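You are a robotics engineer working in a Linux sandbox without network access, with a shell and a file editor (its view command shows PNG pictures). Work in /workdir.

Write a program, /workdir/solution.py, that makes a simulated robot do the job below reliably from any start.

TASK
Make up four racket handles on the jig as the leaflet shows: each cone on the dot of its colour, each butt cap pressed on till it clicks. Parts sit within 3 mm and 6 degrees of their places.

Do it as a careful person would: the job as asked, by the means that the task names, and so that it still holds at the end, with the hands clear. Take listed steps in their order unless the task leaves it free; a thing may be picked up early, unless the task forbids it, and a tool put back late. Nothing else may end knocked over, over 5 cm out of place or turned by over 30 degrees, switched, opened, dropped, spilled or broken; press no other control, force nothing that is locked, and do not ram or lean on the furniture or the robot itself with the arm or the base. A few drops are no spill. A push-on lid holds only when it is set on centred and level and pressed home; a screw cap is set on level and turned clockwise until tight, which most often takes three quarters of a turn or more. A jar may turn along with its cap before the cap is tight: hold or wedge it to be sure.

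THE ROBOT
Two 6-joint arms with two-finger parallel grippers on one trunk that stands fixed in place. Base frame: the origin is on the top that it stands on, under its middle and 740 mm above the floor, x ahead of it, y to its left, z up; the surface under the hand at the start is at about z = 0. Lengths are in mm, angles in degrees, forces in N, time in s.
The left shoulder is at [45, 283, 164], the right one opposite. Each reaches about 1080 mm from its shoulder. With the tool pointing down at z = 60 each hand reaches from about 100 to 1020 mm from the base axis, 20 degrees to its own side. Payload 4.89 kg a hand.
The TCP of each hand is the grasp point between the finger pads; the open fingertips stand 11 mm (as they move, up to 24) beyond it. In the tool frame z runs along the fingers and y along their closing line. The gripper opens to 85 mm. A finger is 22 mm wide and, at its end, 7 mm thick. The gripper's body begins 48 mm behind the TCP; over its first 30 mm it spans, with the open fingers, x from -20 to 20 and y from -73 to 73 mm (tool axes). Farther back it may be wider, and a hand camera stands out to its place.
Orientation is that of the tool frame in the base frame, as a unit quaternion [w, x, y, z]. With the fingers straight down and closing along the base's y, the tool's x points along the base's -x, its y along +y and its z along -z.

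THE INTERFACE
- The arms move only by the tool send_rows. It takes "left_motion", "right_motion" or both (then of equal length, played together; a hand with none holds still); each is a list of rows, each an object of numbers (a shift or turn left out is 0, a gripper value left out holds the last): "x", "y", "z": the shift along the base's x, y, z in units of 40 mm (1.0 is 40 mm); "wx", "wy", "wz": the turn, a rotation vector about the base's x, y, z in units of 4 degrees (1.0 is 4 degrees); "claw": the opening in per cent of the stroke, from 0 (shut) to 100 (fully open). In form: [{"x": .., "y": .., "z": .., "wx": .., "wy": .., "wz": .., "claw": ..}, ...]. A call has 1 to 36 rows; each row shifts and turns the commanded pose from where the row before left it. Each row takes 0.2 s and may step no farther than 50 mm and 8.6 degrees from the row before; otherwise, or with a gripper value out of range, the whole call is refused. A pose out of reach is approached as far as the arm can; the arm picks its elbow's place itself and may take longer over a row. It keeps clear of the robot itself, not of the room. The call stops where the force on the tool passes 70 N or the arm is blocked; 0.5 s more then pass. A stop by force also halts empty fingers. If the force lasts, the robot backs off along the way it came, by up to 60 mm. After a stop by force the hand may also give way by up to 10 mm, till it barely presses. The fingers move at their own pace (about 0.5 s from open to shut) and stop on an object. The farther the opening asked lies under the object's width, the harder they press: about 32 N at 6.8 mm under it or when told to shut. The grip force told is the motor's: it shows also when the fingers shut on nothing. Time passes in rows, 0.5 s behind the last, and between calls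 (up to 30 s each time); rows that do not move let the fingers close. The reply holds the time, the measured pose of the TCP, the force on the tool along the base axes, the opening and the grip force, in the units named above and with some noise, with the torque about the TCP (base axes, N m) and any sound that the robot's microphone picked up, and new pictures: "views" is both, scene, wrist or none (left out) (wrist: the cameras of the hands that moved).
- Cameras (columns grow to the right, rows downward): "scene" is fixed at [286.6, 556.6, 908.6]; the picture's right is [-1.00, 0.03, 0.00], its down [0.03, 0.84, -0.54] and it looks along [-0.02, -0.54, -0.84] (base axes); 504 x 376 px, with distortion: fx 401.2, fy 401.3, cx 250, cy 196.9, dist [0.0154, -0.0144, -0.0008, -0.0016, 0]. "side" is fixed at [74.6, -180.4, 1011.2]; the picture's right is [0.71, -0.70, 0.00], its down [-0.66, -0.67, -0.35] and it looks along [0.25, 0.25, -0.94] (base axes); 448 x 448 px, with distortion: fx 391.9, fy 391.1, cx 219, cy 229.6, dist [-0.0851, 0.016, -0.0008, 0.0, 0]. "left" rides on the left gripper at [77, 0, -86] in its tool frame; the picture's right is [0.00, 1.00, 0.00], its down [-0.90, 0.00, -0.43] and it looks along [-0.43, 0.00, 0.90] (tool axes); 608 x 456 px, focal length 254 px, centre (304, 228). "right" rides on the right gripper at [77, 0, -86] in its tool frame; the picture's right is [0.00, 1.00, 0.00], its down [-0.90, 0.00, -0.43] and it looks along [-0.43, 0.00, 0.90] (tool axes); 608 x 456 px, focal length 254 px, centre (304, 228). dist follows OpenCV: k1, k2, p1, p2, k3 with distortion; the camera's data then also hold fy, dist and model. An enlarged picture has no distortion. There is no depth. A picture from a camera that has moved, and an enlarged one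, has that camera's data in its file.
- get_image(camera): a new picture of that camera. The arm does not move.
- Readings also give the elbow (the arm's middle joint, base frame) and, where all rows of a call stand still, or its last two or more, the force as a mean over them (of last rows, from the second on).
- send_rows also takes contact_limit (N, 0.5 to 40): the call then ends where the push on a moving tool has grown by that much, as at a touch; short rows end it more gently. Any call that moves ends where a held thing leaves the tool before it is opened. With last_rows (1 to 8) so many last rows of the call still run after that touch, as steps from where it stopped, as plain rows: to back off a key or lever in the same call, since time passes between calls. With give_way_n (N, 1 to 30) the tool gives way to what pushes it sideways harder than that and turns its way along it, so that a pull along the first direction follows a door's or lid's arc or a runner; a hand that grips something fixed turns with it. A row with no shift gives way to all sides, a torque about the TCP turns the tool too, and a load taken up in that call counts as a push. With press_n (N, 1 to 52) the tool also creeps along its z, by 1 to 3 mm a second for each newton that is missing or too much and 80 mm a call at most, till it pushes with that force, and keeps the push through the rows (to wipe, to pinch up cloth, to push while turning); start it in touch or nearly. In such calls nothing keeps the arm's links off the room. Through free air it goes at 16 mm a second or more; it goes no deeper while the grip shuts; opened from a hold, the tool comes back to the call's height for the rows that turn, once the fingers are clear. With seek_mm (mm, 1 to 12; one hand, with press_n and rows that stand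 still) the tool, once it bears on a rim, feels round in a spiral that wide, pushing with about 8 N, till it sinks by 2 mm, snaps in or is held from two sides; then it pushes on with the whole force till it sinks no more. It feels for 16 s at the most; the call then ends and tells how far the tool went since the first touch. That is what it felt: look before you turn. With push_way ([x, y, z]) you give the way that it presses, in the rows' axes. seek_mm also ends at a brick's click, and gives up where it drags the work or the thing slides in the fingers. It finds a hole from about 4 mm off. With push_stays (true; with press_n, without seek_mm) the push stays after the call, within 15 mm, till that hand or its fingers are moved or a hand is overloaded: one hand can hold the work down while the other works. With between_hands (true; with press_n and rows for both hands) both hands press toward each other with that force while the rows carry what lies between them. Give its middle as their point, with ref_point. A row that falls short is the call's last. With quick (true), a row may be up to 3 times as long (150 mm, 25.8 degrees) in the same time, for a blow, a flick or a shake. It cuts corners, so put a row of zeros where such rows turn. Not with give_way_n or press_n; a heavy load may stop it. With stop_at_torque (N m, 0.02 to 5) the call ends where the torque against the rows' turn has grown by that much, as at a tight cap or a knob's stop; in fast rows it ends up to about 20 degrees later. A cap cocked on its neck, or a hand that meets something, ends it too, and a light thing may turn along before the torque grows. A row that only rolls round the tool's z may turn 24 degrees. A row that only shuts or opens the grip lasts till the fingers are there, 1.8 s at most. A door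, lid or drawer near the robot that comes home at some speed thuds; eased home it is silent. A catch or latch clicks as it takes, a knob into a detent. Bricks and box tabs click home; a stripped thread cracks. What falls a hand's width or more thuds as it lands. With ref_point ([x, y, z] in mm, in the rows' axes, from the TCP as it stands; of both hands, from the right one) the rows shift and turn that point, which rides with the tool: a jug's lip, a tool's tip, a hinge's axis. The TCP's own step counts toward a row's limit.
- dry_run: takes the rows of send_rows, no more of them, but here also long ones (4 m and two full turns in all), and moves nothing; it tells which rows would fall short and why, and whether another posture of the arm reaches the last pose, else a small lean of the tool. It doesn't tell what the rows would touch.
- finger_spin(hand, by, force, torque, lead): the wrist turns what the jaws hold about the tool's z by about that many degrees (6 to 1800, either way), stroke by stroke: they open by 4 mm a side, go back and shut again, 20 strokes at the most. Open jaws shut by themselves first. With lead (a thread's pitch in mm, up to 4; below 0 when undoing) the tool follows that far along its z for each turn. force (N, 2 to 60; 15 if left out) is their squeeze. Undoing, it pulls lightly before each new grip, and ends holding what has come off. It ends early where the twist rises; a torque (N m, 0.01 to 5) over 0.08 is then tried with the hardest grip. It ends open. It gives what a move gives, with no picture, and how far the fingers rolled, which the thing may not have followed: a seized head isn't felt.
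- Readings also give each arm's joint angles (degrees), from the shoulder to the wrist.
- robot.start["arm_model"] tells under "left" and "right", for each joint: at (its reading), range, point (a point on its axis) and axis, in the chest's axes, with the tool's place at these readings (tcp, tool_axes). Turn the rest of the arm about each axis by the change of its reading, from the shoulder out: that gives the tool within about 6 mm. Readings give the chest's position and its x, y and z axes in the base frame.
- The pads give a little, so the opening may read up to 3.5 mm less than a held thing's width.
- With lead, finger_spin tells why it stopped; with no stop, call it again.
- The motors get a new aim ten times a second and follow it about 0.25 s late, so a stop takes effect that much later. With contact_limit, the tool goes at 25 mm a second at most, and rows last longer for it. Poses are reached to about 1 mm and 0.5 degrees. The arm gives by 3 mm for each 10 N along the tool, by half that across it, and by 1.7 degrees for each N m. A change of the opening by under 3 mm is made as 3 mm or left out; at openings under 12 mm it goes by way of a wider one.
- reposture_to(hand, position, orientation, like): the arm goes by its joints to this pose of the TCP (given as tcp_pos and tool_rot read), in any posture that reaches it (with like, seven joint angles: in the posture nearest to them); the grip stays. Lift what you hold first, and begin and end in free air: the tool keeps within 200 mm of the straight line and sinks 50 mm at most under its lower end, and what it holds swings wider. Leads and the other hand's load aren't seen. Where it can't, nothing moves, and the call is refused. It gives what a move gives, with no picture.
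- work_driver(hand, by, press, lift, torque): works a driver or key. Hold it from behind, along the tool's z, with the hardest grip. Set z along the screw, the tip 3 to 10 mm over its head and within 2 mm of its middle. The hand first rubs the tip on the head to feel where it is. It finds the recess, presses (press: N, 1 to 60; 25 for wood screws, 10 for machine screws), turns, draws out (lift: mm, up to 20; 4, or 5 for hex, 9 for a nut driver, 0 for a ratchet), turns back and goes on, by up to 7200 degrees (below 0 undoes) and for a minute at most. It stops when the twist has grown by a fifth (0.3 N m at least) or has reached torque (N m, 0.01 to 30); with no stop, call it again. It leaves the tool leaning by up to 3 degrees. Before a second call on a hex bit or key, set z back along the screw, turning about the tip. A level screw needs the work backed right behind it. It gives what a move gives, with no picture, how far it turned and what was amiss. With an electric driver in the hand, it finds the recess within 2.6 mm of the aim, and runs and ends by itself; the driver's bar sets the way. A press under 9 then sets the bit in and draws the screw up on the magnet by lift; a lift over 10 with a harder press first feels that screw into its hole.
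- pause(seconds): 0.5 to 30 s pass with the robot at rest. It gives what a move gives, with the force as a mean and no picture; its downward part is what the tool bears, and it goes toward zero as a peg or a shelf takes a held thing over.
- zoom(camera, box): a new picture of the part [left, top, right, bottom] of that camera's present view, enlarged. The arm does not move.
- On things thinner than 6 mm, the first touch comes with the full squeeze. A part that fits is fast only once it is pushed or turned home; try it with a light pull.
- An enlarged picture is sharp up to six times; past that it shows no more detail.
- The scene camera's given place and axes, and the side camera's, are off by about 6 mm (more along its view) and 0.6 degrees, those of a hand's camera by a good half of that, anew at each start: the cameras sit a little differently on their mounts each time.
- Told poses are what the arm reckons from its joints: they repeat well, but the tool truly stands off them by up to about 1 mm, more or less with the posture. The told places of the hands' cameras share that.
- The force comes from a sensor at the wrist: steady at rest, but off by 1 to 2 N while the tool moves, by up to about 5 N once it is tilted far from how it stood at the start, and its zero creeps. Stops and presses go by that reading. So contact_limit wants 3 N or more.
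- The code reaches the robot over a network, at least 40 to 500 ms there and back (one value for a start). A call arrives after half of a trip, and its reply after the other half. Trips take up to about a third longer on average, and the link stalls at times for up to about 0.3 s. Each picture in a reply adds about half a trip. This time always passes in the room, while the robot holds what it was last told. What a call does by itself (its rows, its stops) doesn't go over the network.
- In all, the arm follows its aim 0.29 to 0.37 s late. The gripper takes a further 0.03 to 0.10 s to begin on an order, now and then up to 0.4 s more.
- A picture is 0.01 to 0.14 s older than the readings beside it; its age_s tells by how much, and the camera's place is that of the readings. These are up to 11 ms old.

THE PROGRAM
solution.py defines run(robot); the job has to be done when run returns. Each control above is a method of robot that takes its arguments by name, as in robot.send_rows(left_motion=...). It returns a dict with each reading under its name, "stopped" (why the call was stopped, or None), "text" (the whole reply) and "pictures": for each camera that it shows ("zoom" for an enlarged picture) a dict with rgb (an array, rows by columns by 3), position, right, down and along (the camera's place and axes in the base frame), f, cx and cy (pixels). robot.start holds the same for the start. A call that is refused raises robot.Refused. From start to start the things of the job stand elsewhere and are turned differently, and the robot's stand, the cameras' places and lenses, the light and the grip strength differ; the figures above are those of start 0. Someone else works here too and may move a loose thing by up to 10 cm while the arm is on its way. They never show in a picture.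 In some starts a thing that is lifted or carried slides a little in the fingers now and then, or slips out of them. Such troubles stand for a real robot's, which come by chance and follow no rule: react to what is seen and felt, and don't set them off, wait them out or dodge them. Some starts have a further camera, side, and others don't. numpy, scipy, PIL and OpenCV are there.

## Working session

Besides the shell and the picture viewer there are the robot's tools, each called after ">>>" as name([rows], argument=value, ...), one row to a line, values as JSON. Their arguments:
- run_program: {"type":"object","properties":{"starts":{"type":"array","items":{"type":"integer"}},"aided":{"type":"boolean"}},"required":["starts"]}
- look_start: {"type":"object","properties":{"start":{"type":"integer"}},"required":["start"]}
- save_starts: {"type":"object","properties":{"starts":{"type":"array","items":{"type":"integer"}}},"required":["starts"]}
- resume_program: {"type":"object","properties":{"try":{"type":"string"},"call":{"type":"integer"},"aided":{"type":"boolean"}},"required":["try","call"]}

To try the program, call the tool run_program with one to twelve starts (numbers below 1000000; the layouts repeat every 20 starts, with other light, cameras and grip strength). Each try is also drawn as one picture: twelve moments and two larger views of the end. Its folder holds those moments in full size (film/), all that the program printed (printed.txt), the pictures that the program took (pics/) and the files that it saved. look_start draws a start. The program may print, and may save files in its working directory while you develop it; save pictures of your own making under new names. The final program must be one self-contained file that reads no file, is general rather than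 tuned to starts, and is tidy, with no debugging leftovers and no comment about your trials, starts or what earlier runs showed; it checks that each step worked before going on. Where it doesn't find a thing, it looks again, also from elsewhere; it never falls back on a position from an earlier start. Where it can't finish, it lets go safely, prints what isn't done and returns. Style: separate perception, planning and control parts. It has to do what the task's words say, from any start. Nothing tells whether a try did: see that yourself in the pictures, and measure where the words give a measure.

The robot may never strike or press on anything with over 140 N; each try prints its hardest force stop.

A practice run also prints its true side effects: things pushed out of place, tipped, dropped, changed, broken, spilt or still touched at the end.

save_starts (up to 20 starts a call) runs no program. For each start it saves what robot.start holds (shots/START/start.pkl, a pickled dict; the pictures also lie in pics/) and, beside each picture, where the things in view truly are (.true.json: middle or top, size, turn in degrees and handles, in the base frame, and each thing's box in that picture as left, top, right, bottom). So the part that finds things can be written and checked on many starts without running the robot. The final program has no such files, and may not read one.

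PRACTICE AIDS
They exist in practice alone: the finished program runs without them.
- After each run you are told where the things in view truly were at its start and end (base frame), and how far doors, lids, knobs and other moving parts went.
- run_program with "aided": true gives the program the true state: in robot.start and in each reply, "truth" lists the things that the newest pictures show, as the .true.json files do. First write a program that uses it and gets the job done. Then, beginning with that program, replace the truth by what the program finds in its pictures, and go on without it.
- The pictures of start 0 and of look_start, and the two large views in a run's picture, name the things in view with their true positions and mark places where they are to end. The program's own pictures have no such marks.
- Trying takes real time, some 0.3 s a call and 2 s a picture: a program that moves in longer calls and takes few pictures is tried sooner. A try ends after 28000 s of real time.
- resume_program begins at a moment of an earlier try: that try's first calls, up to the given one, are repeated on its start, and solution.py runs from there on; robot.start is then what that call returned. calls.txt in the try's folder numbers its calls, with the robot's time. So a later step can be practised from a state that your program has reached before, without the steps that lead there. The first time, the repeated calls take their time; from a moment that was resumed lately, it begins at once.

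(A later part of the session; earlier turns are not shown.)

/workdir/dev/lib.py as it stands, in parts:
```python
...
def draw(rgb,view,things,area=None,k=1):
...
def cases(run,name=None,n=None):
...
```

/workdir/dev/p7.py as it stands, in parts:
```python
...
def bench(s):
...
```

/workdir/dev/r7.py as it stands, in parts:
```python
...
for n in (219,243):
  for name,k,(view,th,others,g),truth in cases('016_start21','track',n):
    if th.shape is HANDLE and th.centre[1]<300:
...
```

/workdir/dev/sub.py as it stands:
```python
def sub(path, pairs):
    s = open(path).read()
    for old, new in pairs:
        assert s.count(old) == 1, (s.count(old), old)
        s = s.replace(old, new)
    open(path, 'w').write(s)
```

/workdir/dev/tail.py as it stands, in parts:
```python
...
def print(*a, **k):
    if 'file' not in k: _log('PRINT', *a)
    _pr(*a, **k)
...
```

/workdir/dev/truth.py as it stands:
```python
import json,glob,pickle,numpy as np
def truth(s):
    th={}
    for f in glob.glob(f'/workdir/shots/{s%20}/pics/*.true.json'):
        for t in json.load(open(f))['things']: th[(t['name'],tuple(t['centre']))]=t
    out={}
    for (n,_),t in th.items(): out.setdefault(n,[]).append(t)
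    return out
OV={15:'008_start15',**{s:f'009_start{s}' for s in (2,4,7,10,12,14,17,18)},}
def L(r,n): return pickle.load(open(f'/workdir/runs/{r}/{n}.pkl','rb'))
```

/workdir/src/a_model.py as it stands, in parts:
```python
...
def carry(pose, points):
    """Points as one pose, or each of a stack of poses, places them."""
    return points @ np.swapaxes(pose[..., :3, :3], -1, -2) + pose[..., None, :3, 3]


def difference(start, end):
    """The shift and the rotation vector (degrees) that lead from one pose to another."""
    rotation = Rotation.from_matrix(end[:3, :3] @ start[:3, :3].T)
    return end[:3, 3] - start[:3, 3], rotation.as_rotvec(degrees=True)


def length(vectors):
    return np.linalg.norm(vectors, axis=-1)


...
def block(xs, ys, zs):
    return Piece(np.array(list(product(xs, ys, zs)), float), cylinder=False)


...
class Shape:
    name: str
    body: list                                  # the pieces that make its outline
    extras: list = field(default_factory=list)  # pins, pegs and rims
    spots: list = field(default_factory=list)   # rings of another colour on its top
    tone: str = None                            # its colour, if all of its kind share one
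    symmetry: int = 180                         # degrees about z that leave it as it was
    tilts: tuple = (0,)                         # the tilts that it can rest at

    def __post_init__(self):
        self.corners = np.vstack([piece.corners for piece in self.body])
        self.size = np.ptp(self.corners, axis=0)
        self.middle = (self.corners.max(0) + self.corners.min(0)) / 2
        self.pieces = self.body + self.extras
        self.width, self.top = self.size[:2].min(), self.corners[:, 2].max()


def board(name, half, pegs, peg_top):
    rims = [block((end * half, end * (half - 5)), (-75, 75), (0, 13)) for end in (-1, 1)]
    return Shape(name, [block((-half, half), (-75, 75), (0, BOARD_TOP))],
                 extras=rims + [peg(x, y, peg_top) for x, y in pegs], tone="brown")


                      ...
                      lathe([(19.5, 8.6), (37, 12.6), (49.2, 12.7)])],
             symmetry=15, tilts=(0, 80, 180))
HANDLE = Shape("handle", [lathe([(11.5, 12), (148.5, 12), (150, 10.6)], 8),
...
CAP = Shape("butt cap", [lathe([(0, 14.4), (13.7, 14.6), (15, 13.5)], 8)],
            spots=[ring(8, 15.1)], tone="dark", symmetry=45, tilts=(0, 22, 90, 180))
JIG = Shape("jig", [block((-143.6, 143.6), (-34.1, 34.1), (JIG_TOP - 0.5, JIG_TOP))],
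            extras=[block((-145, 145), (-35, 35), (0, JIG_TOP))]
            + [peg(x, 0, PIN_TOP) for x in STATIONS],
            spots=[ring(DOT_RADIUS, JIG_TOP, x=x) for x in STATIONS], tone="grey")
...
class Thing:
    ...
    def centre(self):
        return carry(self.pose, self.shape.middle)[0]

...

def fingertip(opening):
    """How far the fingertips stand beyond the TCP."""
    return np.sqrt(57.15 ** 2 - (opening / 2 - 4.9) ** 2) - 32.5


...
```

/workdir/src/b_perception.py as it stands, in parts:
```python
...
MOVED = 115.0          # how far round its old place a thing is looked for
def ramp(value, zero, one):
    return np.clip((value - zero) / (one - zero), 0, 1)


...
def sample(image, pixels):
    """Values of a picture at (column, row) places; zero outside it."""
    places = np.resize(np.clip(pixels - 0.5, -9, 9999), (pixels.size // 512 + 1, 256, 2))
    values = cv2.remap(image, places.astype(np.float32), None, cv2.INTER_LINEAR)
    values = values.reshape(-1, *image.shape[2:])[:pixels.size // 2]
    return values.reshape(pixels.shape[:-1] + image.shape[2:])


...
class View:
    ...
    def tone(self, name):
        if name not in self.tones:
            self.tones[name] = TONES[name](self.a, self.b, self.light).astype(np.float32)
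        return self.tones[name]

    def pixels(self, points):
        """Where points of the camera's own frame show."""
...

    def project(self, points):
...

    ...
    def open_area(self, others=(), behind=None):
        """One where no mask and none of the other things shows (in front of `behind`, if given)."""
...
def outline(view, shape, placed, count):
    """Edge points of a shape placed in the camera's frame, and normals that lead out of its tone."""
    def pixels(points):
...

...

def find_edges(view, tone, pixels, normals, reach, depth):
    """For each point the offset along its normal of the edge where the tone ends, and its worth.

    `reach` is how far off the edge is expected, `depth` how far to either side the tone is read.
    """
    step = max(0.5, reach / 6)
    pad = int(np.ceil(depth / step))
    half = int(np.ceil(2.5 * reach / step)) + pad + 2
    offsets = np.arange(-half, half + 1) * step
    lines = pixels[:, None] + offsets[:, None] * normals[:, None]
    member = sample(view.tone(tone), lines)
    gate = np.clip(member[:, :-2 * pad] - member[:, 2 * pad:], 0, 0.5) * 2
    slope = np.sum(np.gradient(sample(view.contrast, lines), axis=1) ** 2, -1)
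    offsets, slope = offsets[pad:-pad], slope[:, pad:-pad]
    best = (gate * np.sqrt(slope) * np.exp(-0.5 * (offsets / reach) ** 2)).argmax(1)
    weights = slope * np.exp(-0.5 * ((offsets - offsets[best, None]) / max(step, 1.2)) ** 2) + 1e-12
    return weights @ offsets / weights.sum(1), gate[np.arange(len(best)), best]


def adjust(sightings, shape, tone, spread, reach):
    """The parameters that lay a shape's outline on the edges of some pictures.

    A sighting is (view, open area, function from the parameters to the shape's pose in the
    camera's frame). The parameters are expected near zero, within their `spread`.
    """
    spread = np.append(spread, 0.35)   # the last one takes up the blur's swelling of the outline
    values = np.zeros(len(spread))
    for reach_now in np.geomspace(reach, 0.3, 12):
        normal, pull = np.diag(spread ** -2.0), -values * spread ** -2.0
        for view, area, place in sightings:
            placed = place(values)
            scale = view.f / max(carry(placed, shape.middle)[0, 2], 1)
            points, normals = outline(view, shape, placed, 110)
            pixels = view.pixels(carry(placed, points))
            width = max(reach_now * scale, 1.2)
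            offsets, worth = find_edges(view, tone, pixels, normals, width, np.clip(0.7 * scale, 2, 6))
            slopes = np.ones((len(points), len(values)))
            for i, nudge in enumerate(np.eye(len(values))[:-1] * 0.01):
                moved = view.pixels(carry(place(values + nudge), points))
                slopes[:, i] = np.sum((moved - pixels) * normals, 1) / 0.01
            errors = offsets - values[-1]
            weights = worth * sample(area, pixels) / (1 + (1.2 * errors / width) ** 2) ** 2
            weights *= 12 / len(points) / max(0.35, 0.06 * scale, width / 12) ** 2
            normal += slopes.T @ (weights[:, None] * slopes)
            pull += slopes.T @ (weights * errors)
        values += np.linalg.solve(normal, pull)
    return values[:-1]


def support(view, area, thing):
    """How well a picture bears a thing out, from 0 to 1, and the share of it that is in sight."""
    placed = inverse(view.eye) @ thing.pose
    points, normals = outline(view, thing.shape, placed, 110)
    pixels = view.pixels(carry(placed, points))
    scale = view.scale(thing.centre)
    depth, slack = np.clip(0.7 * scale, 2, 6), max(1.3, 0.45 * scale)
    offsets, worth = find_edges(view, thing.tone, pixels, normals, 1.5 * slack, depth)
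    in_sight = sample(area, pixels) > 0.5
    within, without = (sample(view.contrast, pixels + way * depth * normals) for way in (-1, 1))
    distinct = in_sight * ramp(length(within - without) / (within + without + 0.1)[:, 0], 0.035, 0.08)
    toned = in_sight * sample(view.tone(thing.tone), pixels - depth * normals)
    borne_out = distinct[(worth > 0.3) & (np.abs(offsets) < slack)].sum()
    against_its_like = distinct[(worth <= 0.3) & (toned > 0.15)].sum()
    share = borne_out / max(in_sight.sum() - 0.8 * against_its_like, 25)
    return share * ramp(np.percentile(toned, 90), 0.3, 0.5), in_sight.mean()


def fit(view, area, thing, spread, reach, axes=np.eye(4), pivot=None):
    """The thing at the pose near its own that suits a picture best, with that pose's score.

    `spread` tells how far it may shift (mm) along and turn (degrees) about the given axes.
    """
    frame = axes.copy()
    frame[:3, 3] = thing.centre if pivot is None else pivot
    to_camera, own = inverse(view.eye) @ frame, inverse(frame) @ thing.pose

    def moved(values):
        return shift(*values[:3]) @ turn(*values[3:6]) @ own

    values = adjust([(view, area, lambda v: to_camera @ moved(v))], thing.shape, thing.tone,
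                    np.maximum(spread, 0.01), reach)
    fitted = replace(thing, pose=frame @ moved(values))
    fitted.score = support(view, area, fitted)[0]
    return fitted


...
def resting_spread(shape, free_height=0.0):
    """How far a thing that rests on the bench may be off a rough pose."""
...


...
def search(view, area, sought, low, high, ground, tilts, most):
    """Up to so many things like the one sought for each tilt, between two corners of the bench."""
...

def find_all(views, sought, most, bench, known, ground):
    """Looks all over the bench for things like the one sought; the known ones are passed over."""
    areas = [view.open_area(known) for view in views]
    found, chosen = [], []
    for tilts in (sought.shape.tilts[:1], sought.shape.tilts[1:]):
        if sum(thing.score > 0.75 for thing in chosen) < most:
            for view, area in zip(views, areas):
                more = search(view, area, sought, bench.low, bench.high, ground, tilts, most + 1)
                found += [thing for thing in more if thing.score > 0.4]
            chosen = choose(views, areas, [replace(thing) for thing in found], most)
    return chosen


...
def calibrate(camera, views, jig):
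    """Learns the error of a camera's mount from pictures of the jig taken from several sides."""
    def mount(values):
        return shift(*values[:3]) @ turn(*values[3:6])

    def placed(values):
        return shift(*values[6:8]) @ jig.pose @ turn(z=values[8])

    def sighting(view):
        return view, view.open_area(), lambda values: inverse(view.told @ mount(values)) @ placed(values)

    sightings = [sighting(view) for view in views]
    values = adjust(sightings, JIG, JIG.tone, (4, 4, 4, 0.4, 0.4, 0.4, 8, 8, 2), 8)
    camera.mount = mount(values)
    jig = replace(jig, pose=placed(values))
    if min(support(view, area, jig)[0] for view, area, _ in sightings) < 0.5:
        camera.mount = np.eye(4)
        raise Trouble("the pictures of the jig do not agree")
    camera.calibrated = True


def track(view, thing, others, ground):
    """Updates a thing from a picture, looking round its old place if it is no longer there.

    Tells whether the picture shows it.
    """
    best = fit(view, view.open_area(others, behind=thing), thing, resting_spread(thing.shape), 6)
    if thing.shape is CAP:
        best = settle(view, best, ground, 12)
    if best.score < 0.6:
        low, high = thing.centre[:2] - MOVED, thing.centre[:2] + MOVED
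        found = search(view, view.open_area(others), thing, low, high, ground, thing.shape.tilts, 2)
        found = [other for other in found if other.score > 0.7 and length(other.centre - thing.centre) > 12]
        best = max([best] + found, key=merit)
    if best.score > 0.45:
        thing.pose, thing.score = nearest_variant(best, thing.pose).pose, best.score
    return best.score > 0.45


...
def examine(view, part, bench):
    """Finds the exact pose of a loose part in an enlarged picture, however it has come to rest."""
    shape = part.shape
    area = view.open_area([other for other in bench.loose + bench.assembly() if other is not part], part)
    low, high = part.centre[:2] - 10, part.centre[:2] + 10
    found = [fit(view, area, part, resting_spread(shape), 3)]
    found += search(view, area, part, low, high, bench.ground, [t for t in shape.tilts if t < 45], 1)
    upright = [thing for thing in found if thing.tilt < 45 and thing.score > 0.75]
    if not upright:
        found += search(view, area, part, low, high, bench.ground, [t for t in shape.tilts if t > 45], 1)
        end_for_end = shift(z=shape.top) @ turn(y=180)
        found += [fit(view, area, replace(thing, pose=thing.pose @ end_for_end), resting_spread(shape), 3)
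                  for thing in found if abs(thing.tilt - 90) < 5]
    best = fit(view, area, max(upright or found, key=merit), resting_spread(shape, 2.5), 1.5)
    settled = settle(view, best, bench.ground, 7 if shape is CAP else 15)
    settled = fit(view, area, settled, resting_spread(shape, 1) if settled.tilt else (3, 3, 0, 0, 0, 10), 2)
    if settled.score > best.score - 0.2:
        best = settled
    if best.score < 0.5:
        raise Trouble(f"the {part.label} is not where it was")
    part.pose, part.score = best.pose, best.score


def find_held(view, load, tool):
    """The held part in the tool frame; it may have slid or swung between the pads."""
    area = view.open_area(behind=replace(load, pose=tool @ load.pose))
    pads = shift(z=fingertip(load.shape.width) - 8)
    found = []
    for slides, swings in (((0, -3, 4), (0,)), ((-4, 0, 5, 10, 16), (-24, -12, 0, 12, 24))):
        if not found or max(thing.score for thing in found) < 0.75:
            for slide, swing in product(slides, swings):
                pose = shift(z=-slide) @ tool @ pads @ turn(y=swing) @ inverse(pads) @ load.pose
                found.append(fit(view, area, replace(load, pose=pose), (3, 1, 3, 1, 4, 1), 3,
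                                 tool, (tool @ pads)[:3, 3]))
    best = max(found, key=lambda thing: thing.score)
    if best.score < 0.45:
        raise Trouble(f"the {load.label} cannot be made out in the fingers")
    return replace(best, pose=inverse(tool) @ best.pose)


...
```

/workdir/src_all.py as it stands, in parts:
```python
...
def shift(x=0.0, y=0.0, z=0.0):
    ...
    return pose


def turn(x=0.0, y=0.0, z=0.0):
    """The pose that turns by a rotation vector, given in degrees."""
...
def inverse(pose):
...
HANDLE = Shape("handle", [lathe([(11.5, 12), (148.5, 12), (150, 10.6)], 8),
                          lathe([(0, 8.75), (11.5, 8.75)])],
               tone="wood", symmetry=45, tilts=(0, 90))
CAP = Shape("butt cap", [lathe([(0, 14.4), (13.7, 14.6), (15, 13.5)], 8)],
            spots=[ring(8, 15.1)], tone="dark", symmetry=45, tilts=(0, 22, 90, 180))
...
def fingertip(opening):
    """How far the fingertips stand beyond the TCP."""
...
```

```bash
cd /workdir && grep -v "head pan" runs/016_start37/log.txt | sed -n '/== cone/,/== handle/p' | cut -c1-190 | head -64; cat > dev/r10.py <<'E'
from lib import *
ims=[]
for run,n,shape in (('016_start21',219,HANDLE),('016_start37',61,CAP),('013_start24',346,CAP)):
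  b=next(cases(run,'examine'))[2][2]
  for name,k,(view,th,others,g),truth in cases(run,'track',n):
    if th.shape is shape:
        old=replace(th); area=view.open_area(others,behind=th); f=fit(view,area,th,resting_spread(th.shape),6)
        track(view,th,others,b.ground); print(run,old.centre,old.tilt,'fit',f.centre,f.score,support(view,area,f)[1],'->',th.centre,th.score,th.tilt)
        if th.tilt>45:
            u=view.project((th.centre+old.centre)/2).astype(int); im=draw(view.rgb,view,[f,th],area,k=3); im0=draw(view.rgb,view,[],None,k=3)
            x,y=np.clip(u*3-(300,225),0,(608*3-600,456*3-450)); ims.append(np.vstack([im[y:y+450,x:x+600],im0[y:y+450,x:x+600]]))
cv2.imwrite('v/a.png',np.hstack(ims))
E
python dev/r10.py
```

```text
[ 53  134s] == cone 0
[ 56  146s]   plan left c2.1 g0 open40 lean0 pick0.9 [309.9 -59.   65.3]
[ 58  148s]   examine yellow cone [308.2 -58.3  32.6] h6.6 t0.0 s1.00 ERR [ 0.2  0.7 -0.4] yaw 6.6 tilt 0
[ 60  151s]   plan left c1.5 g0 open40 lean0 pick0.9 [308.2 -58.3  65.3]
[ 61  152s]     track True butt cap [248.6  45.9  16.7] h74.6 t69.2 s0.88 ERR [ 3.6 84.9  0.7] yaw -2.4 tilt 0 moved [ 3.6 84.1  1.2]
[ 62  153s]   examine yellow cone [307.6 -58.7  32.6] h6.3 t0.0 s1.00 ERR [-0.4  0.3 -0.4] yaw 6.3 tilt 0
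[ 64  155s]   plan left c1.4 g0 open40 lean0 pick0.9 [307.6 -58.7  65.3]
[ 72  169s]   held yellow cone [209.8  70.7 175.1] h-105.1 t1.1 s0.82 ERR [0.8 0.7 1.1] yaw 20.9 tilt 1 moved [ 1.2  0.4 -1.4] [ 0.6 -0.8 -0.1]
[ 73  170s]   lower from [210.2  71.  129.1] t0.3
[ 76  181s]      left {'contact_limit': 8} [209.2, 69.9, 82.7] F [-0.1, -0.1, 1.0] w 25.5 stopped in row 8 (left hand): the force on the tool changed by as much []
[ 76  181s]   lower True [209.8  70.7  26.8] F [-0.1, -0.1, 1.0]
[ 79  186s]     track False butt cap [248.6  45.9  16.7] h74.6 t69.2 s0.88 ERR [ 3.6 84.9  0.7] yaw -2.4 tilt 0 moved [0. 0. 0.]
[ 80  187s]   seated yellow cone [210.   70.9  52.4] h88.9 t0.2 s0.59 ERR [0.  0.9 1.4] yaw -9.1 tilt 0 off [0.2 0.3 1.8]
[ 80  187s] == cone 1
[ 82  189s]   plan left c1.8 g0 open40 lean2 pick0.9 [359.6 -38.7  65.3]
[ 83  190s]     track True cone board [296.8 -94.2   4. ] h0.0 t0.0 s0.92 ERR [ -3.2   0.8 -13. ] yaw 0.0 tilt 0 moved [-3.9  2.1 -0. ]
[ 84  190s]   examine blue cone [359.8 -38.3  32.6] h15.2 t0.0 s0.91 ERR [-0.2  0.7 -0.4] yaw -20.8 tilt 0
[ 86  192s]   plan left c1.5 g0 open40 lean0 pick0.9 [359.8 -38.3  65.3]
[ 94  207s]   held blue cone [211.  141.5 175.1] h-60.2 t0.7 s0.74 ERR [-0.   1.5  1.1] yaw -6.2 tilt 0 moved [ 0.7  0.8 -1.4] [-0.1 -0.5  0.1]
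[ 96  210s]   lower from [210.3 141.3 129.6] t0.1
[ 99  221s]      left {'contact_limit': 8} [210.1, 139.8, 83.0] F [-0.2, -0.5, 1.3] w 25.5 stopped in row 6 (left hand): the force on the tool changed by as much []
[ 99  221s]   lower True [210.3 140.8  27. ] F [-0.2, -0.5, 1.3]
[102  225s]     track True butt cap [231.4  62.5  42.7] h96.8 t104.3 s0.90 ERR [-13.6 101.5  26.7] yaw 19.8 tilt 0 moved [-16.6  15.7  25.6]
[103  225s]   seated blue cone [209.9 140.5  52. ] h88.5 t1.3 s0.67 ERR [-0.1  0.5  1. ] yaw 7.5 tilt 0 off [-0.1 -0.2  1.4]
[103  225s] == cone 2
[105  228s]   plan left c2.8 g0 open40 lean0 pick0.9 [ 350.4 -155.    65.3]
[107  229s]   examine red cone [ 350.9 -154.7   32.6] h12.9 t0.0 s0.79 ERR [-0.1  0.3 -0.4] yaw -14.1 tilt 0
[109  231s]   plan left c2.2 g0 open40 lean0 pick0.9 [ 350.9 -154.7   65.3]
[117  247s]   held red cone [210.8 208.4 176.2] h-75.0 t11.9 s0.82 ERR [-0.2 -0.6  3.2] yaw 1.0 tilt 0 moved [ 3.   0.7 -2.6] [  0.5 -11.8  -0.2]
[121  252s]   held red cone [212.7 205.7 172.1] h-60.0 t2.3 s0.80 ERR [ 1.7 -2.3  1.1] yaw -0.0 tilt 12 moved [-0.3 -0.   1.3] [ 0.2 -2.3  0.1]
[123  256s]   lower from [210.5 210.9 129.1] t0.2
[125  264s]      left {'contact_limit': 14} [212.9, 208.0, 158.0] F [-0.7, 0.3, 0.7] w 25.2 stopped in row 6 (left hand): the force on the tool changed by as much []
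[126  266s]      left {'contact_limit': 14} [212.7, 207.7, 156.9] F [-0.7, 0.0, 0.2] w 25.2 stopped in row 3 (left hand): the force on the tool changed by as much []
[126  266s]   lower False [211.2 211.8 101.7] F [-0.7, 0.0, 0.2]
[131  271s]   held red cone [208.3 214.6 176.1] h-59.6 t27.1 s0.86 ERR [0.3 0.6 1.1] yaw -4.6 tilt 35 moved [-2.3 -0.2 -1.1] [-1.8 26.9 -0.2]
[135  281s]   held red cone [211.9 207.5 173.1] h89.9 t6.5 s0.96 ERR [-0.1 -0.5  1.1] yaw 0.9 tilt 8 moved [-3.1 -0.2  1.1] [ 0.6  6.6 -0.2]
[137  284s]   lower from [210.  210.8 129.2] t0.3
[140  301s]      left {'contact_limit': 8} [209.9, 205.0, 81.5] F [-0.3, -0.2, 0.7] w 25.2 stopped in row 6 (left hand): the force on the tool changed by as much []
[140  301s]   lower True [209.8 210.1  26.8] F [-0.3, -0.2, 0.7]
[144  306s]   seated red cone [209.9 209.7  51.6] h89.9 t0.7 s0.68 ERR [-0.1 -0.3  0.6] yaw 0.9 tilt 0 off [ 0.2 -0.9  1. ]
[144  306s] == cone 3
[147  309s]   plan left c3.3 g0.5 open40 lean1 pick0.9 [299.3  -9.4  59.4]
[148  310s]     track False cone board [296.5 -94.6   4. ] h-0.1 t0.0 s0.88 ERR [ -3.5   0.4 -13. ] yaw -0.1 tilt 0 moved [0. 0. 0.]
[149  310s]   examine green cone [299.7  -3.2  24.6] h3.1 t0.0 s0.81 ERR [-0.3  0.8 -0.4] yaw -19.9 tilt 0
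[151  312s]   plan left c3.0 g0.5 open40 lean0 pick0.9 [300.   -9.2  59.3]
[160  327s]   held green cone [211.3 279.  173.3] h134.6 t1.2 s0.96 ERR [ 0.3 -0.   1.3] yaw -18.4 tilt 0 moved [ 2.3  0.  -0.1] [ 0.5 -1.2  0. ]
[163  331s]   lower from [209.7 281.  129.3] t0.2
[166  348s]      left {'contact_limit': 8} [212.8, 277.7, 87.0] F [0.0, 0.0, 1.2] w 25.2 stopped in row 8 (left hand): the force on the tool changed by as much []
[166  348s]   lower True [210.3 280.   27.7] F [0.0, 0.0, 1.2]
[170  354s]   seated green cone [210.3 279.9  52.2] h90.8 t0.5 s0.60 ERR [ 0.3 -0.1  1.2] yaw -17.2 tilt 0 off [ 1.  -0.7  1.6]
[181  374s] survey True [ -54. -504.] [690. 852.] ['yellow', 'blue', 'red', 'green'] [('leaflet', array([468., 150.])), ('heap', array([ 321., -396.])), ('heap', array([316.1, 736.7]))]
[181  374s]       jig [209.  175.7  25.8] h89.9 t0.0 s0.88 ERR [ -1.    0.7 -35.2] yaw -0.1 tilt 0
[181  374s]       cone board [301.5 -95.7   4. ] h-0.3 t0.0 s0.98
[181  374s]       handle board [279.9 445.6   4. ] h-0.1 t0.0 s0.91
[181  374s]       handle [319.7 409.4  83. ] h-0.5 t0.9 s0.98 ERR [-0.3  0.4 -0. ] yaw -0.5 tilt 0
[181  374s]       handle [243.7 409.5  83. ] h-3.0 t1.3 s0.95 ERR [ 3.7  0.5 -0. ] yaw -3.0 tilt 0
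[181  374s]       handle [318.4 481.   83. ] h4.3 t0.6 s0.94 ERR [-1.6 -0.   0. ] yaw 4.3 tilt 0
[181  374s]       handle [239.2 481.9  83. ] h4.7 t0.6 s0.92 ERR [-0.8  0.9 -0. ] yaw 4.7 tilt 0
[181  374s]       butt cap [246.9 -38.7  15.5] h18.3 t0.0 s1.00 ERR [ 1.9  0.3 -0.5] yaw -13.7 tilt 0
[181  374s]       butt cap [ 203.2 -130.7   15.5] h6.0 t0.0 s1.00 ERR [ 1.2  0.3 -0.5] yaw 6.0 tilt 0
[181  374s]       butt cap [412.3  -7.6  11.5] h16.5 t15.8 s0.99 ERR [-0.7  0.4 -0.5] yaw 20.5 tilt 19
[181  374s]       butt cap [ 258.  -130.9   18.8] h-0.9 t13.1 s0.99 ERR [1.  0.1 2.8] yaw -0.9 tilt 0
[181  374s] == handle 0
016_start21 [293.35 313.52  83.  ] 0.35840756579709837 fit [292.93 313.25  83.  ] 0.8964113884255774 1.0 -> [292.93 313.25  83.  ] 0.8964113884255774 0.4897399837490365
016_start21 [218.71 293.    83.  ] 1.22956905327571 fit [219.37 291.21  83.  ] 0.549203026494404 1.0 -> [259.29 274.97  20.  ] 0.7341679386957212 89.30209444921896
016_start37 [244.97 -38.21  15.5 ] 0.0 fit [244.46 -38.8   15.5 ] 0.5593235492706299 1.0 -> [248.57  45.86  16.73] 0.8609891245392393 69.2041758735876
016_start37 [413.39  -7.72  11.97] 19.67679999619832 fit [413.1   -7.77  11.97] 0.9051186028254536 1.0 -> [413.2   -7.8   11.65] 0.9051186028254536 17.979263851215773
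016_start37 [ 256.91 -130.79   15.5 ] 0.0 fit [ 256.61 -130.66   15.5 ] 0.7454545454545455 1.0 -> [ 256.61 -130.66   15.5 ] 0.7454545454545455 0.0
013_start24 [ 180.31 -197.95   21.07] 24.1265413869057 fit [ 181.74 -201.64   21.07] 0.696969696969697 1.0 -> [ 181.51 -199.41   24.74] 0.696969696969697 55.690131676447095
```

View /workdir/v/a.png

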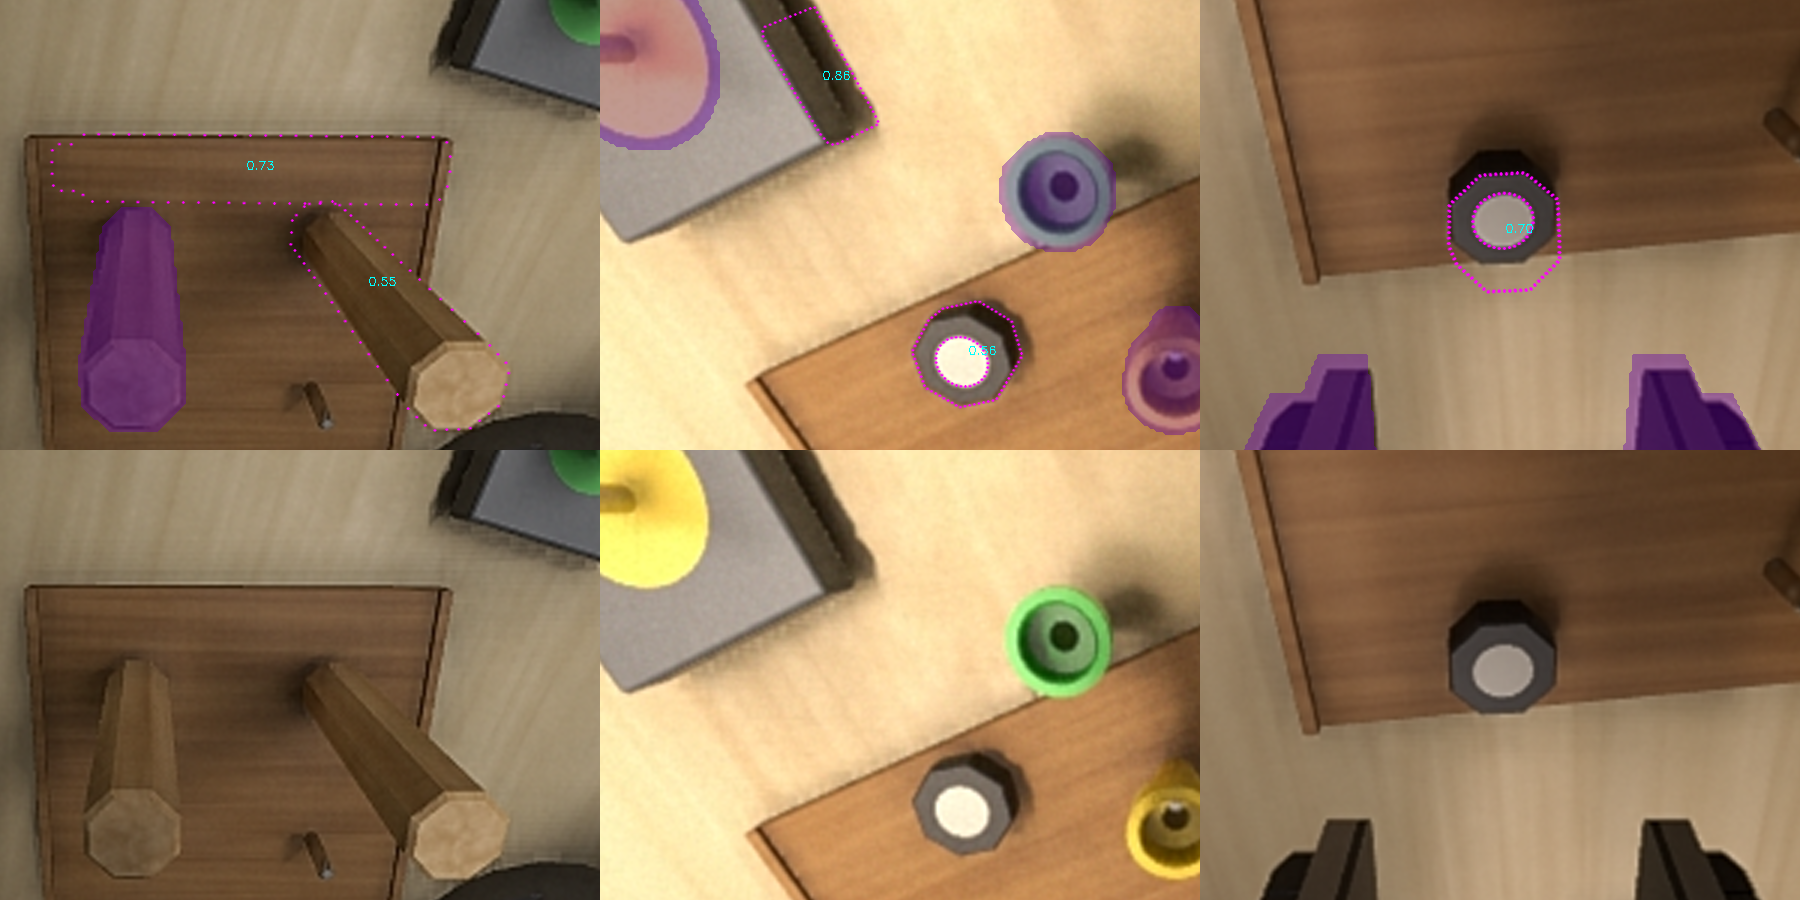

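```bash
cd /workdir && cat > dev/r11.py <<'E'
from lib import *
ims=[]
for run,n in (('016_start37',117),('016_start37',94),('016_start37',131),('016_start25',405)):
  for name,k,(view,load,tool),truth in cases(run,'find_held',n):
    area=view.open_area(); pads=shift(z=fingertip(load.shape.width)-8); out=[]
    for sw in (-24,-12,0,12,24):
        best=None
        for sl in (0,-3,4):
            pose=shift(z=-sl)@tool@pads@turn(y=sw)@inverse(pads)@load.pose
            f=fit(view,area,replace(load,pose=pose),(3,1,3,1,4,1),3,tool,(tool@pads)[:3,3])
            if best is None or f.score>best.score: best=f
        out.append(best)
    print(n,[(round(f.tilt),round(f.score,2)) for f in out])
    ims.append(np.vstack([cv2.resize(draw(view.rgb,view,[f],area if f is out[2] else None),None,fx=.78,fy=.78) for f in (out[2],max(out,key=lambda f:f.score))]))
cv2.imwrite('v/a.png',np.hstack(ims))
E
python dev/r11.py
```

```text
117 [(12, np.float64(0.77)), (13, np.float64(0.74)), (1, np.float64(0.57)), (0, np.float64(0.58)), (0, np.float64(0.6))]
94 [(19, np.float64(0.73)), (1, np.float64(0.86)), (7, np.float64(0.72)), (7, np.float64(0.72)), (8, np.float64(0.74))]
131 [(25, np.float64(0.46)), (10, np.float64(0.47)), (27, np.float64(0.82)), (32, np.float64(0.8)), (35, np.float64(0.85))]
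405 [(5, np.float64(0.71)), (4, np.float64(0.69)), (4, np.float64(0.66)), (1, np.float64(0.64)), (6, np.float64(0.58))]
```

View /workdir/v/a.png

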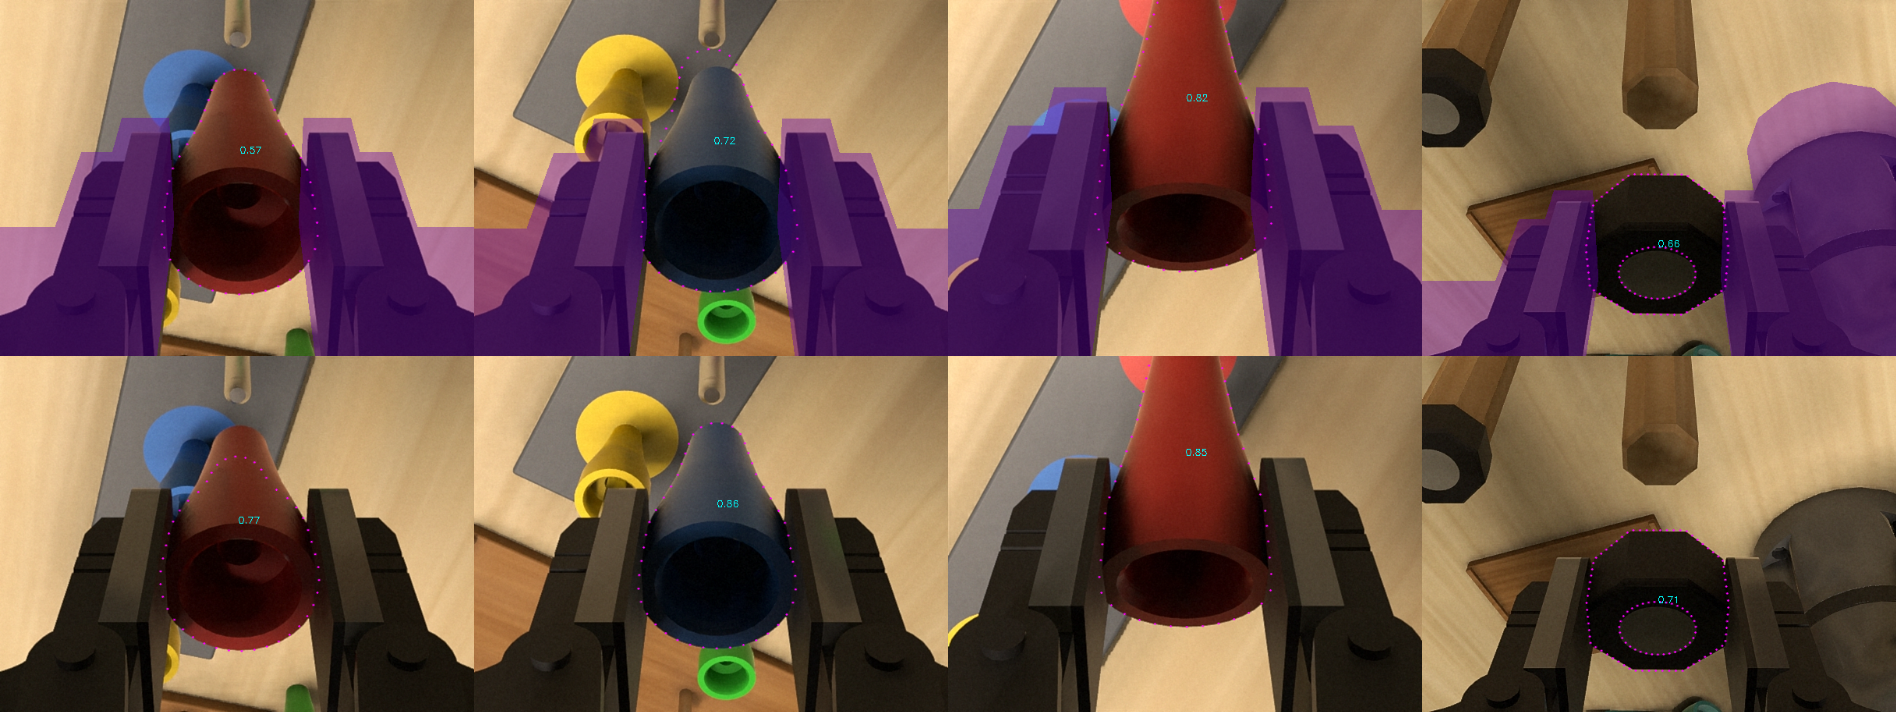

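```bash
cd /workdir && python - <<'E'
import sys; sys.path.insert(0,'dev')
from sub import sub
sub('src/a_model.py',[
('''    tilts: tuple = (0,)                         # the tilts that it can rest at
''','''    tilts: tuple = (0,)                         # the tilts that it can rest at
    contrast: float = 0.16                      # the step that a picture makes at its outline
    sheens: tuple = (0,)                        # how far inside its outline its tone may begin
'''),
("symmetry=15, tilts=(0, 80, 180))","symmetry=15, tilts=(0, 80, 180), contrast=0.45, sheens=(0, 1.5, 3))"),
('tone="dark", symmetry=45, tilts=(0, 22, 90, 180))','tone="dark", symmetry=45, tilts=(0, 22, 90, 180),\n            contrast=0.35)'),
('''def fingertip(opening):''','''def edging(thing):
    """A band round the rim of a board or of the jig."""
    x, y = thing.shape.size[:2] / 2
    walls = [block((side * (x - 6), side * (x + 5)), (-y - 5, y + 5), (0, thing.shape.top)) for side in (-1, 1)]
    walls += [block((-x, x), (side * (y - 3), side * (y + 5)), (0, thing.shape.top)) for side in (-1, 1)]
    return Thing(Shape("edging", walls), thing.pose)


def fingertip(opening):'''),
])
sub('src/b_perception.py',[
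('''def find_edges(view, tone, pixels, normals, reach, depth):
    """For each point the offset along its normal of the edge where the tone ends, and its worth.

    `reach` is how far off the edge is expected, `depth` how far to either side the tone is read.
    """
    step = max(0.5, reach / 6)
    pad = int(np.ceil(depth / step))
    half = int(np.ceil(2.5 * reach / step)) + pad + 2
    offsets = np.arange(-half, half + 1) * step
    lines = pixels[:, None] + offsets[:, None] * normals[:, None]
    member = sample(view.tone(tone), lines)
    gate = np.clip(member[:, :-2 * pad] - member[:, 2 * pad:], 0, 0.5) * 2
    slope = np.sum(np.gradient(sample(view.contrast, lines), axis=1) ** 2, -1)
''','''def edge_depth(scale):
    """How many pixels to either side of an edge the picture is read."""
    return np.clip(0.7 * scale, 2, 6)


def distinctness(shape, within, without):
    """How surely the step between two samples of a picture is that of a shape's outline."""
    step = length(within - without) / ((within + without)[..., 0] / 2 + 0.05)
    return ramp(step, 0.45 * shape.contrast, shape.contrast)


def find_edges(view, thing, pixels, normals, reach, scale):
    """For each point the offset along its normal of the edge where a thing ends, and its worth.

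    `reach` is how many pixels off the edge is expected.
    """
    step = max(0.5, reach / 6)
    pad = int(np.ceil(edge_depth(scale) / step))
    half = int(np.ceil(2.5 * reach / step)) + pad + 2
    offsets = np.arange(-half, half + 1) * step
    lines = pixels[:, None] + offsets[:, None] * normals[:, None]
    tones = [sample(view.tone(thing.tone), lines - sheen * scale * normals[:, None])
             for sheen in thing.shape.sheens]
    contrast = sample(view.contrast, lines)
    gate = ramp(np.max(tones, 0)[:, :-2 * pad] - tones[0][:, 2 * pad:], 0, 0.5)
    gate *= distinctness(thing.shape, contrast[:, :-2 * pad], contrast[:, 2 * pad:])
    slope = np.sum(np.gradient(contrast, axis=1) ** 2, -1)
'''),
('''def adjust(sightings, shape, tone, spread, reach):
    """The parameters that lay a shape's outline on the edges of some pictures.

    A sighting is (view, open area, function from the parameters to the shape's pose in the
''','''def adjust(sightings, thing, spread, reach):
    """The parameters that lay a thing's outline on the edges of some pictures.

    A sighting is (view, open area, function from the parameters to the thing's pose in the
'''),
('''carry(placed, shape.middle)[0, 2], 1)
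            points, normals = outline(view, shape, placed, 110)''','''carry(placed, thing.shape.middle)[0, 2], 1)
            points, normals = outline(view, thing.shape, placed, 110)'''),
("find_edges(view, tone, pixels, normals, width, np.clip(0.7 * scale, 2, 6))","find_edges(view, thing, pixels, normals, width, scale)"),
('''    depth, slack = np.clip(0.7 * scale, 2, 6), max(1.3, 0.45 * scale)
    offsets, worth = find_edges(view, thing.tone, pixels, normals, 1.5 * slack, depth)
    in_sight = sample(area, pixels) > 0.5
    within, without = (sample(view.contrast, pixels + way * depth * normals) for way in (-1, 1))
    distinct = in_sight * ramp(length(within - without) / (within + without + 0.1)[:, 0], 0.035, 0.08)
    toned = in_sight * sample(view.tone(thing.tone), pixels - depth * normals)
    borne_out = distinct[(worth > 0.3) & (np.abs(offsets) < slack)].sum()
    against_its_like = distinct[(worth <= 0.3) & (toned > 0.15)].sum()
''','''    across, slack = edge_depth(scale) * normals, max(1.3, 0.45 * scale)
    offsets, worth = find_edges(view, thing, pixels, normals, 1.5 * slack, scale)
    in_sight = sample(area, pixels) > 0.5
    distinct = in_sight * distinctness(thing.shape, sample(view.contrast, pixels - across),
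                                       sample(view.contrast, pixels + across))
    toned = in_sight * sample(view.tone(thing.tone), pixels - across)
    borne_out = np.sum(in_sight & (worth > 0.3) & (np.abs(offsets) < slack))
    against_its_like = distinct[(worth <= 0.3) & (toned > 0.15)].sum()
'''),
('''moved(v))], thing.shape, thing.tone,
                    np.maximum(spread, 0.01), reach)''','''moved(v))], thing, np.maximum(spread, 0.01), reach)'''),
("adjust(sightings, JIG, JIG.tone, (4","adjust(sightings, jig, (4"),
('''def find_all(views,''','''def borrows_edges(view, area, thing, bench):
    """Whether what looks like a toppled part is just the rim of the jig or of a board."""
    if thing.tilt < 45:
        return False
    rims = [edging(other) for other in [bench.jig] + bench.boards]
    return support(view, area * view.open_area(rims), thing)[0] < 0.55


def find_all(views,'''),
('''                found += [thing for thing in more if thing.score > 0.4]
''','''                found += [thing for thing in more
                          if thing.score > 0.4 and not borrows_edges(view, area, thing, bench)]
'''),
('''    if best.score < 0.6:
        low, high = thing.centre[:2] - MOVED, thing.centre[:2] + MOVED
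        found = search(view, view.open_area(others), thing, low, high, ground, thing.shape.tilts, 2)
''','''    if best.score < 0.5:
        low, high = thing.centre[:2] - MOVED, thing.centre[:2] + MOVED
        tilts = [tilt for tilt in thing.shape.tilts if tilt < 45 or abs(tilt - thing.tilt) < 20]
        found = search(view, view.open_area(others), thing, low, high, ground, tilts, 2)
'''),
('''    best = max(found, key=lambda thing: thing.score)
    if best.score < 0.45:''','''    best = max(found, key=lambda thing: thing.score - length(difference(load.pose, inverse(tool) @ thing.pose)[1]) / 250)
    if best.score < 0.45:'''),
])
E
export OMP_NUM_THREADS=1 OPENBLAS_NUM_THREADS=1; python dev/r11.py; time python dev/reg.py '01[36]'
```

```text
117 [(1, np.float64(1.0)), (1, np.float64(1.0)), (1, np.float64(1.0)), (1, np.float64(1.0)), (1, np.float64(1.0))]
94 [(1, np.float64(0.82)), (1, np.float64(0.8)), (7, np.float64(0.73)), (7, np.float64(0.73)), (8, np.float64(0.72))]
131 [(23, np.float64(0.48)), (23, np.float64(0.68)), (31, np.float64(0.85)), (34, np.float64(0.85)), (35, np.float64(0.85))]
405 [(6, np.float64(0.74)), (5, np.float64(0.74)), (5, np.float64(0.69)), (1, np.float64(0.68)), (3, np.float64(0.63))]
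013_start22 107 find_seated blue cone e2.0 s0.51 t0/0; 159 track butt cap e2.1 s0.53 t17/18; 160 examine yellow cone e4.6 s0.99 t80/80; 454 track MISS cone board
013_start24 104 find_seated blue cone e1.4 s0.53 t0/0; 346 track butt cap e9.2 s0.70 t56/0
013_start32 127 find_seated blue cone e1.3 s0.53 t0/0; 210 track handle e7.5 s0.50 t1/0
013_start34 14 survey red cone e9.4 s1.00 t80/80; 14 survey butt cap e9.2 s1.00 t0/0; 14 survey butt cap e9.3 s0.95 t0/0; 103 find_seated blue cone e2.0 s0.55 t0/0; 107 track butt cap e11.5 s0.48 t28/0; 108 examine red cone e3.5 s1.00 t80/80
016_start21 102 find_seated blue cone e2.3 s0.54 t0/0; 219 track handle e2.6 s0.55 t2/0; 243 track handle e77.0 s0.71 t89/0; 244 examine TROUBLE the handle is not where it was; 248 track handle e74.5 s0.70 t95/0; 249 examine handle e77.3 s0.59 t89/0; 418 track MISS cone board
016_start23 14 survey handle e9.2 s0.96 t2/0; 103 find_seated blue cone e2.0 s0.51 t0/0
016_start25 126 find_seated blue cone e2.6 s0.51 t0/0; 405 find_held butt cap e3.1 s0.74 t5/1
016_start28 14 survey yellow cone e9.2 s1.00 t1/0; 14 survey green cone e9.4 s1.00 t0/0; 14 survey butt cap e9.3 s1.00 t20/22; 14 survey butt cap e9.0 s0.99 t21/24
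016_start29 14 survey green cone e9.4 s1.00 t0/0; 127 find_seated blue cone e1.9 s0.53 t0/0; 149 find_seated yellow cone e1.7 s0.54 t0/0
016_start33 101 find_seated blue cone e1.6 s0.52 t0/0
016_start37 83 track butt cap e85.8 s0.78 t71/0; 102 track butt cap e84.8 s0.78 t104/0; 148 track MISS cone board; 207 track handle e1.2 s0.55 t1/0
('examine', 'butt cap') 48 err [1.  1.7 1.9] score [0.72 0.74 0.84]
('examine', 'cone') 46 err [1.  1.5 4.6] score [0.94 0.96 0.99]
('examine', 'handle') 54 err [ 0.7  1.8 77.3] score [0.59 0.66 0.94]
('find_held', 'butt cap') 48 err [1.3 2.1 3.1] score [0.73 0.74 0.88]
('find_held', 'cone') 48 err [1.4 2.3 2.8] score [0.82 0.89 1.  ]
('find_held', 'handle') 44 err [1.2 2.  2.2] score [0.91 0.93 0.98]
('find_seated', 'butt cap') 88 err [1.  1.7 1.9] score [0.86 0.92 1.  ]
('find_seated', 'cone') 44 err [1.8 2.6 2.7] score [0.51 0.52 0.6 ]
('find_seated', 'handle') 92 err [0.9 1.7 2.1] score [0.88 0.94 1.  ]
('survey', 'butt cap') 198 err [2.3 7.7 9.3] score [0.94 0.96 0.98]
('survey', 'cone') 92 err [3.3 9.  9.4] score [0.98 0.99 1.  ]
('survey', 'handle') 140 err [1.9 7.5 9.2] score [0.75 0.87 0.93]
('survey', 'jig') 51 err [1.1 7.1 8.1] score [0.72 0.73 0.91]
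('track', 'butt cap') 212 err [ 1.1  3.1 85.8] score [0.48 0.74 0.95]
('track', 'cone') 106 err [1.  1.8 3.7] score [0.8  0.94 1.  ]
('track', 'cone board') 89 err [1.6 3.5 4.3] score [0.55 0.75 0.89]
('track', 'handle') 131 err [ 1.1  3.6 77. ] score [0.5  0.62 0.9 ]
('track', 'handle board') 65 err [1.1 2.5 3.2] score [0.64 0.86 1.  ]
('track', 'jig') 313 err [0.9 1.5 3.5] score [0.81 0.89 0.99]
real	5m13.000s
user	9m52.937s
sys	0m3.490s
```

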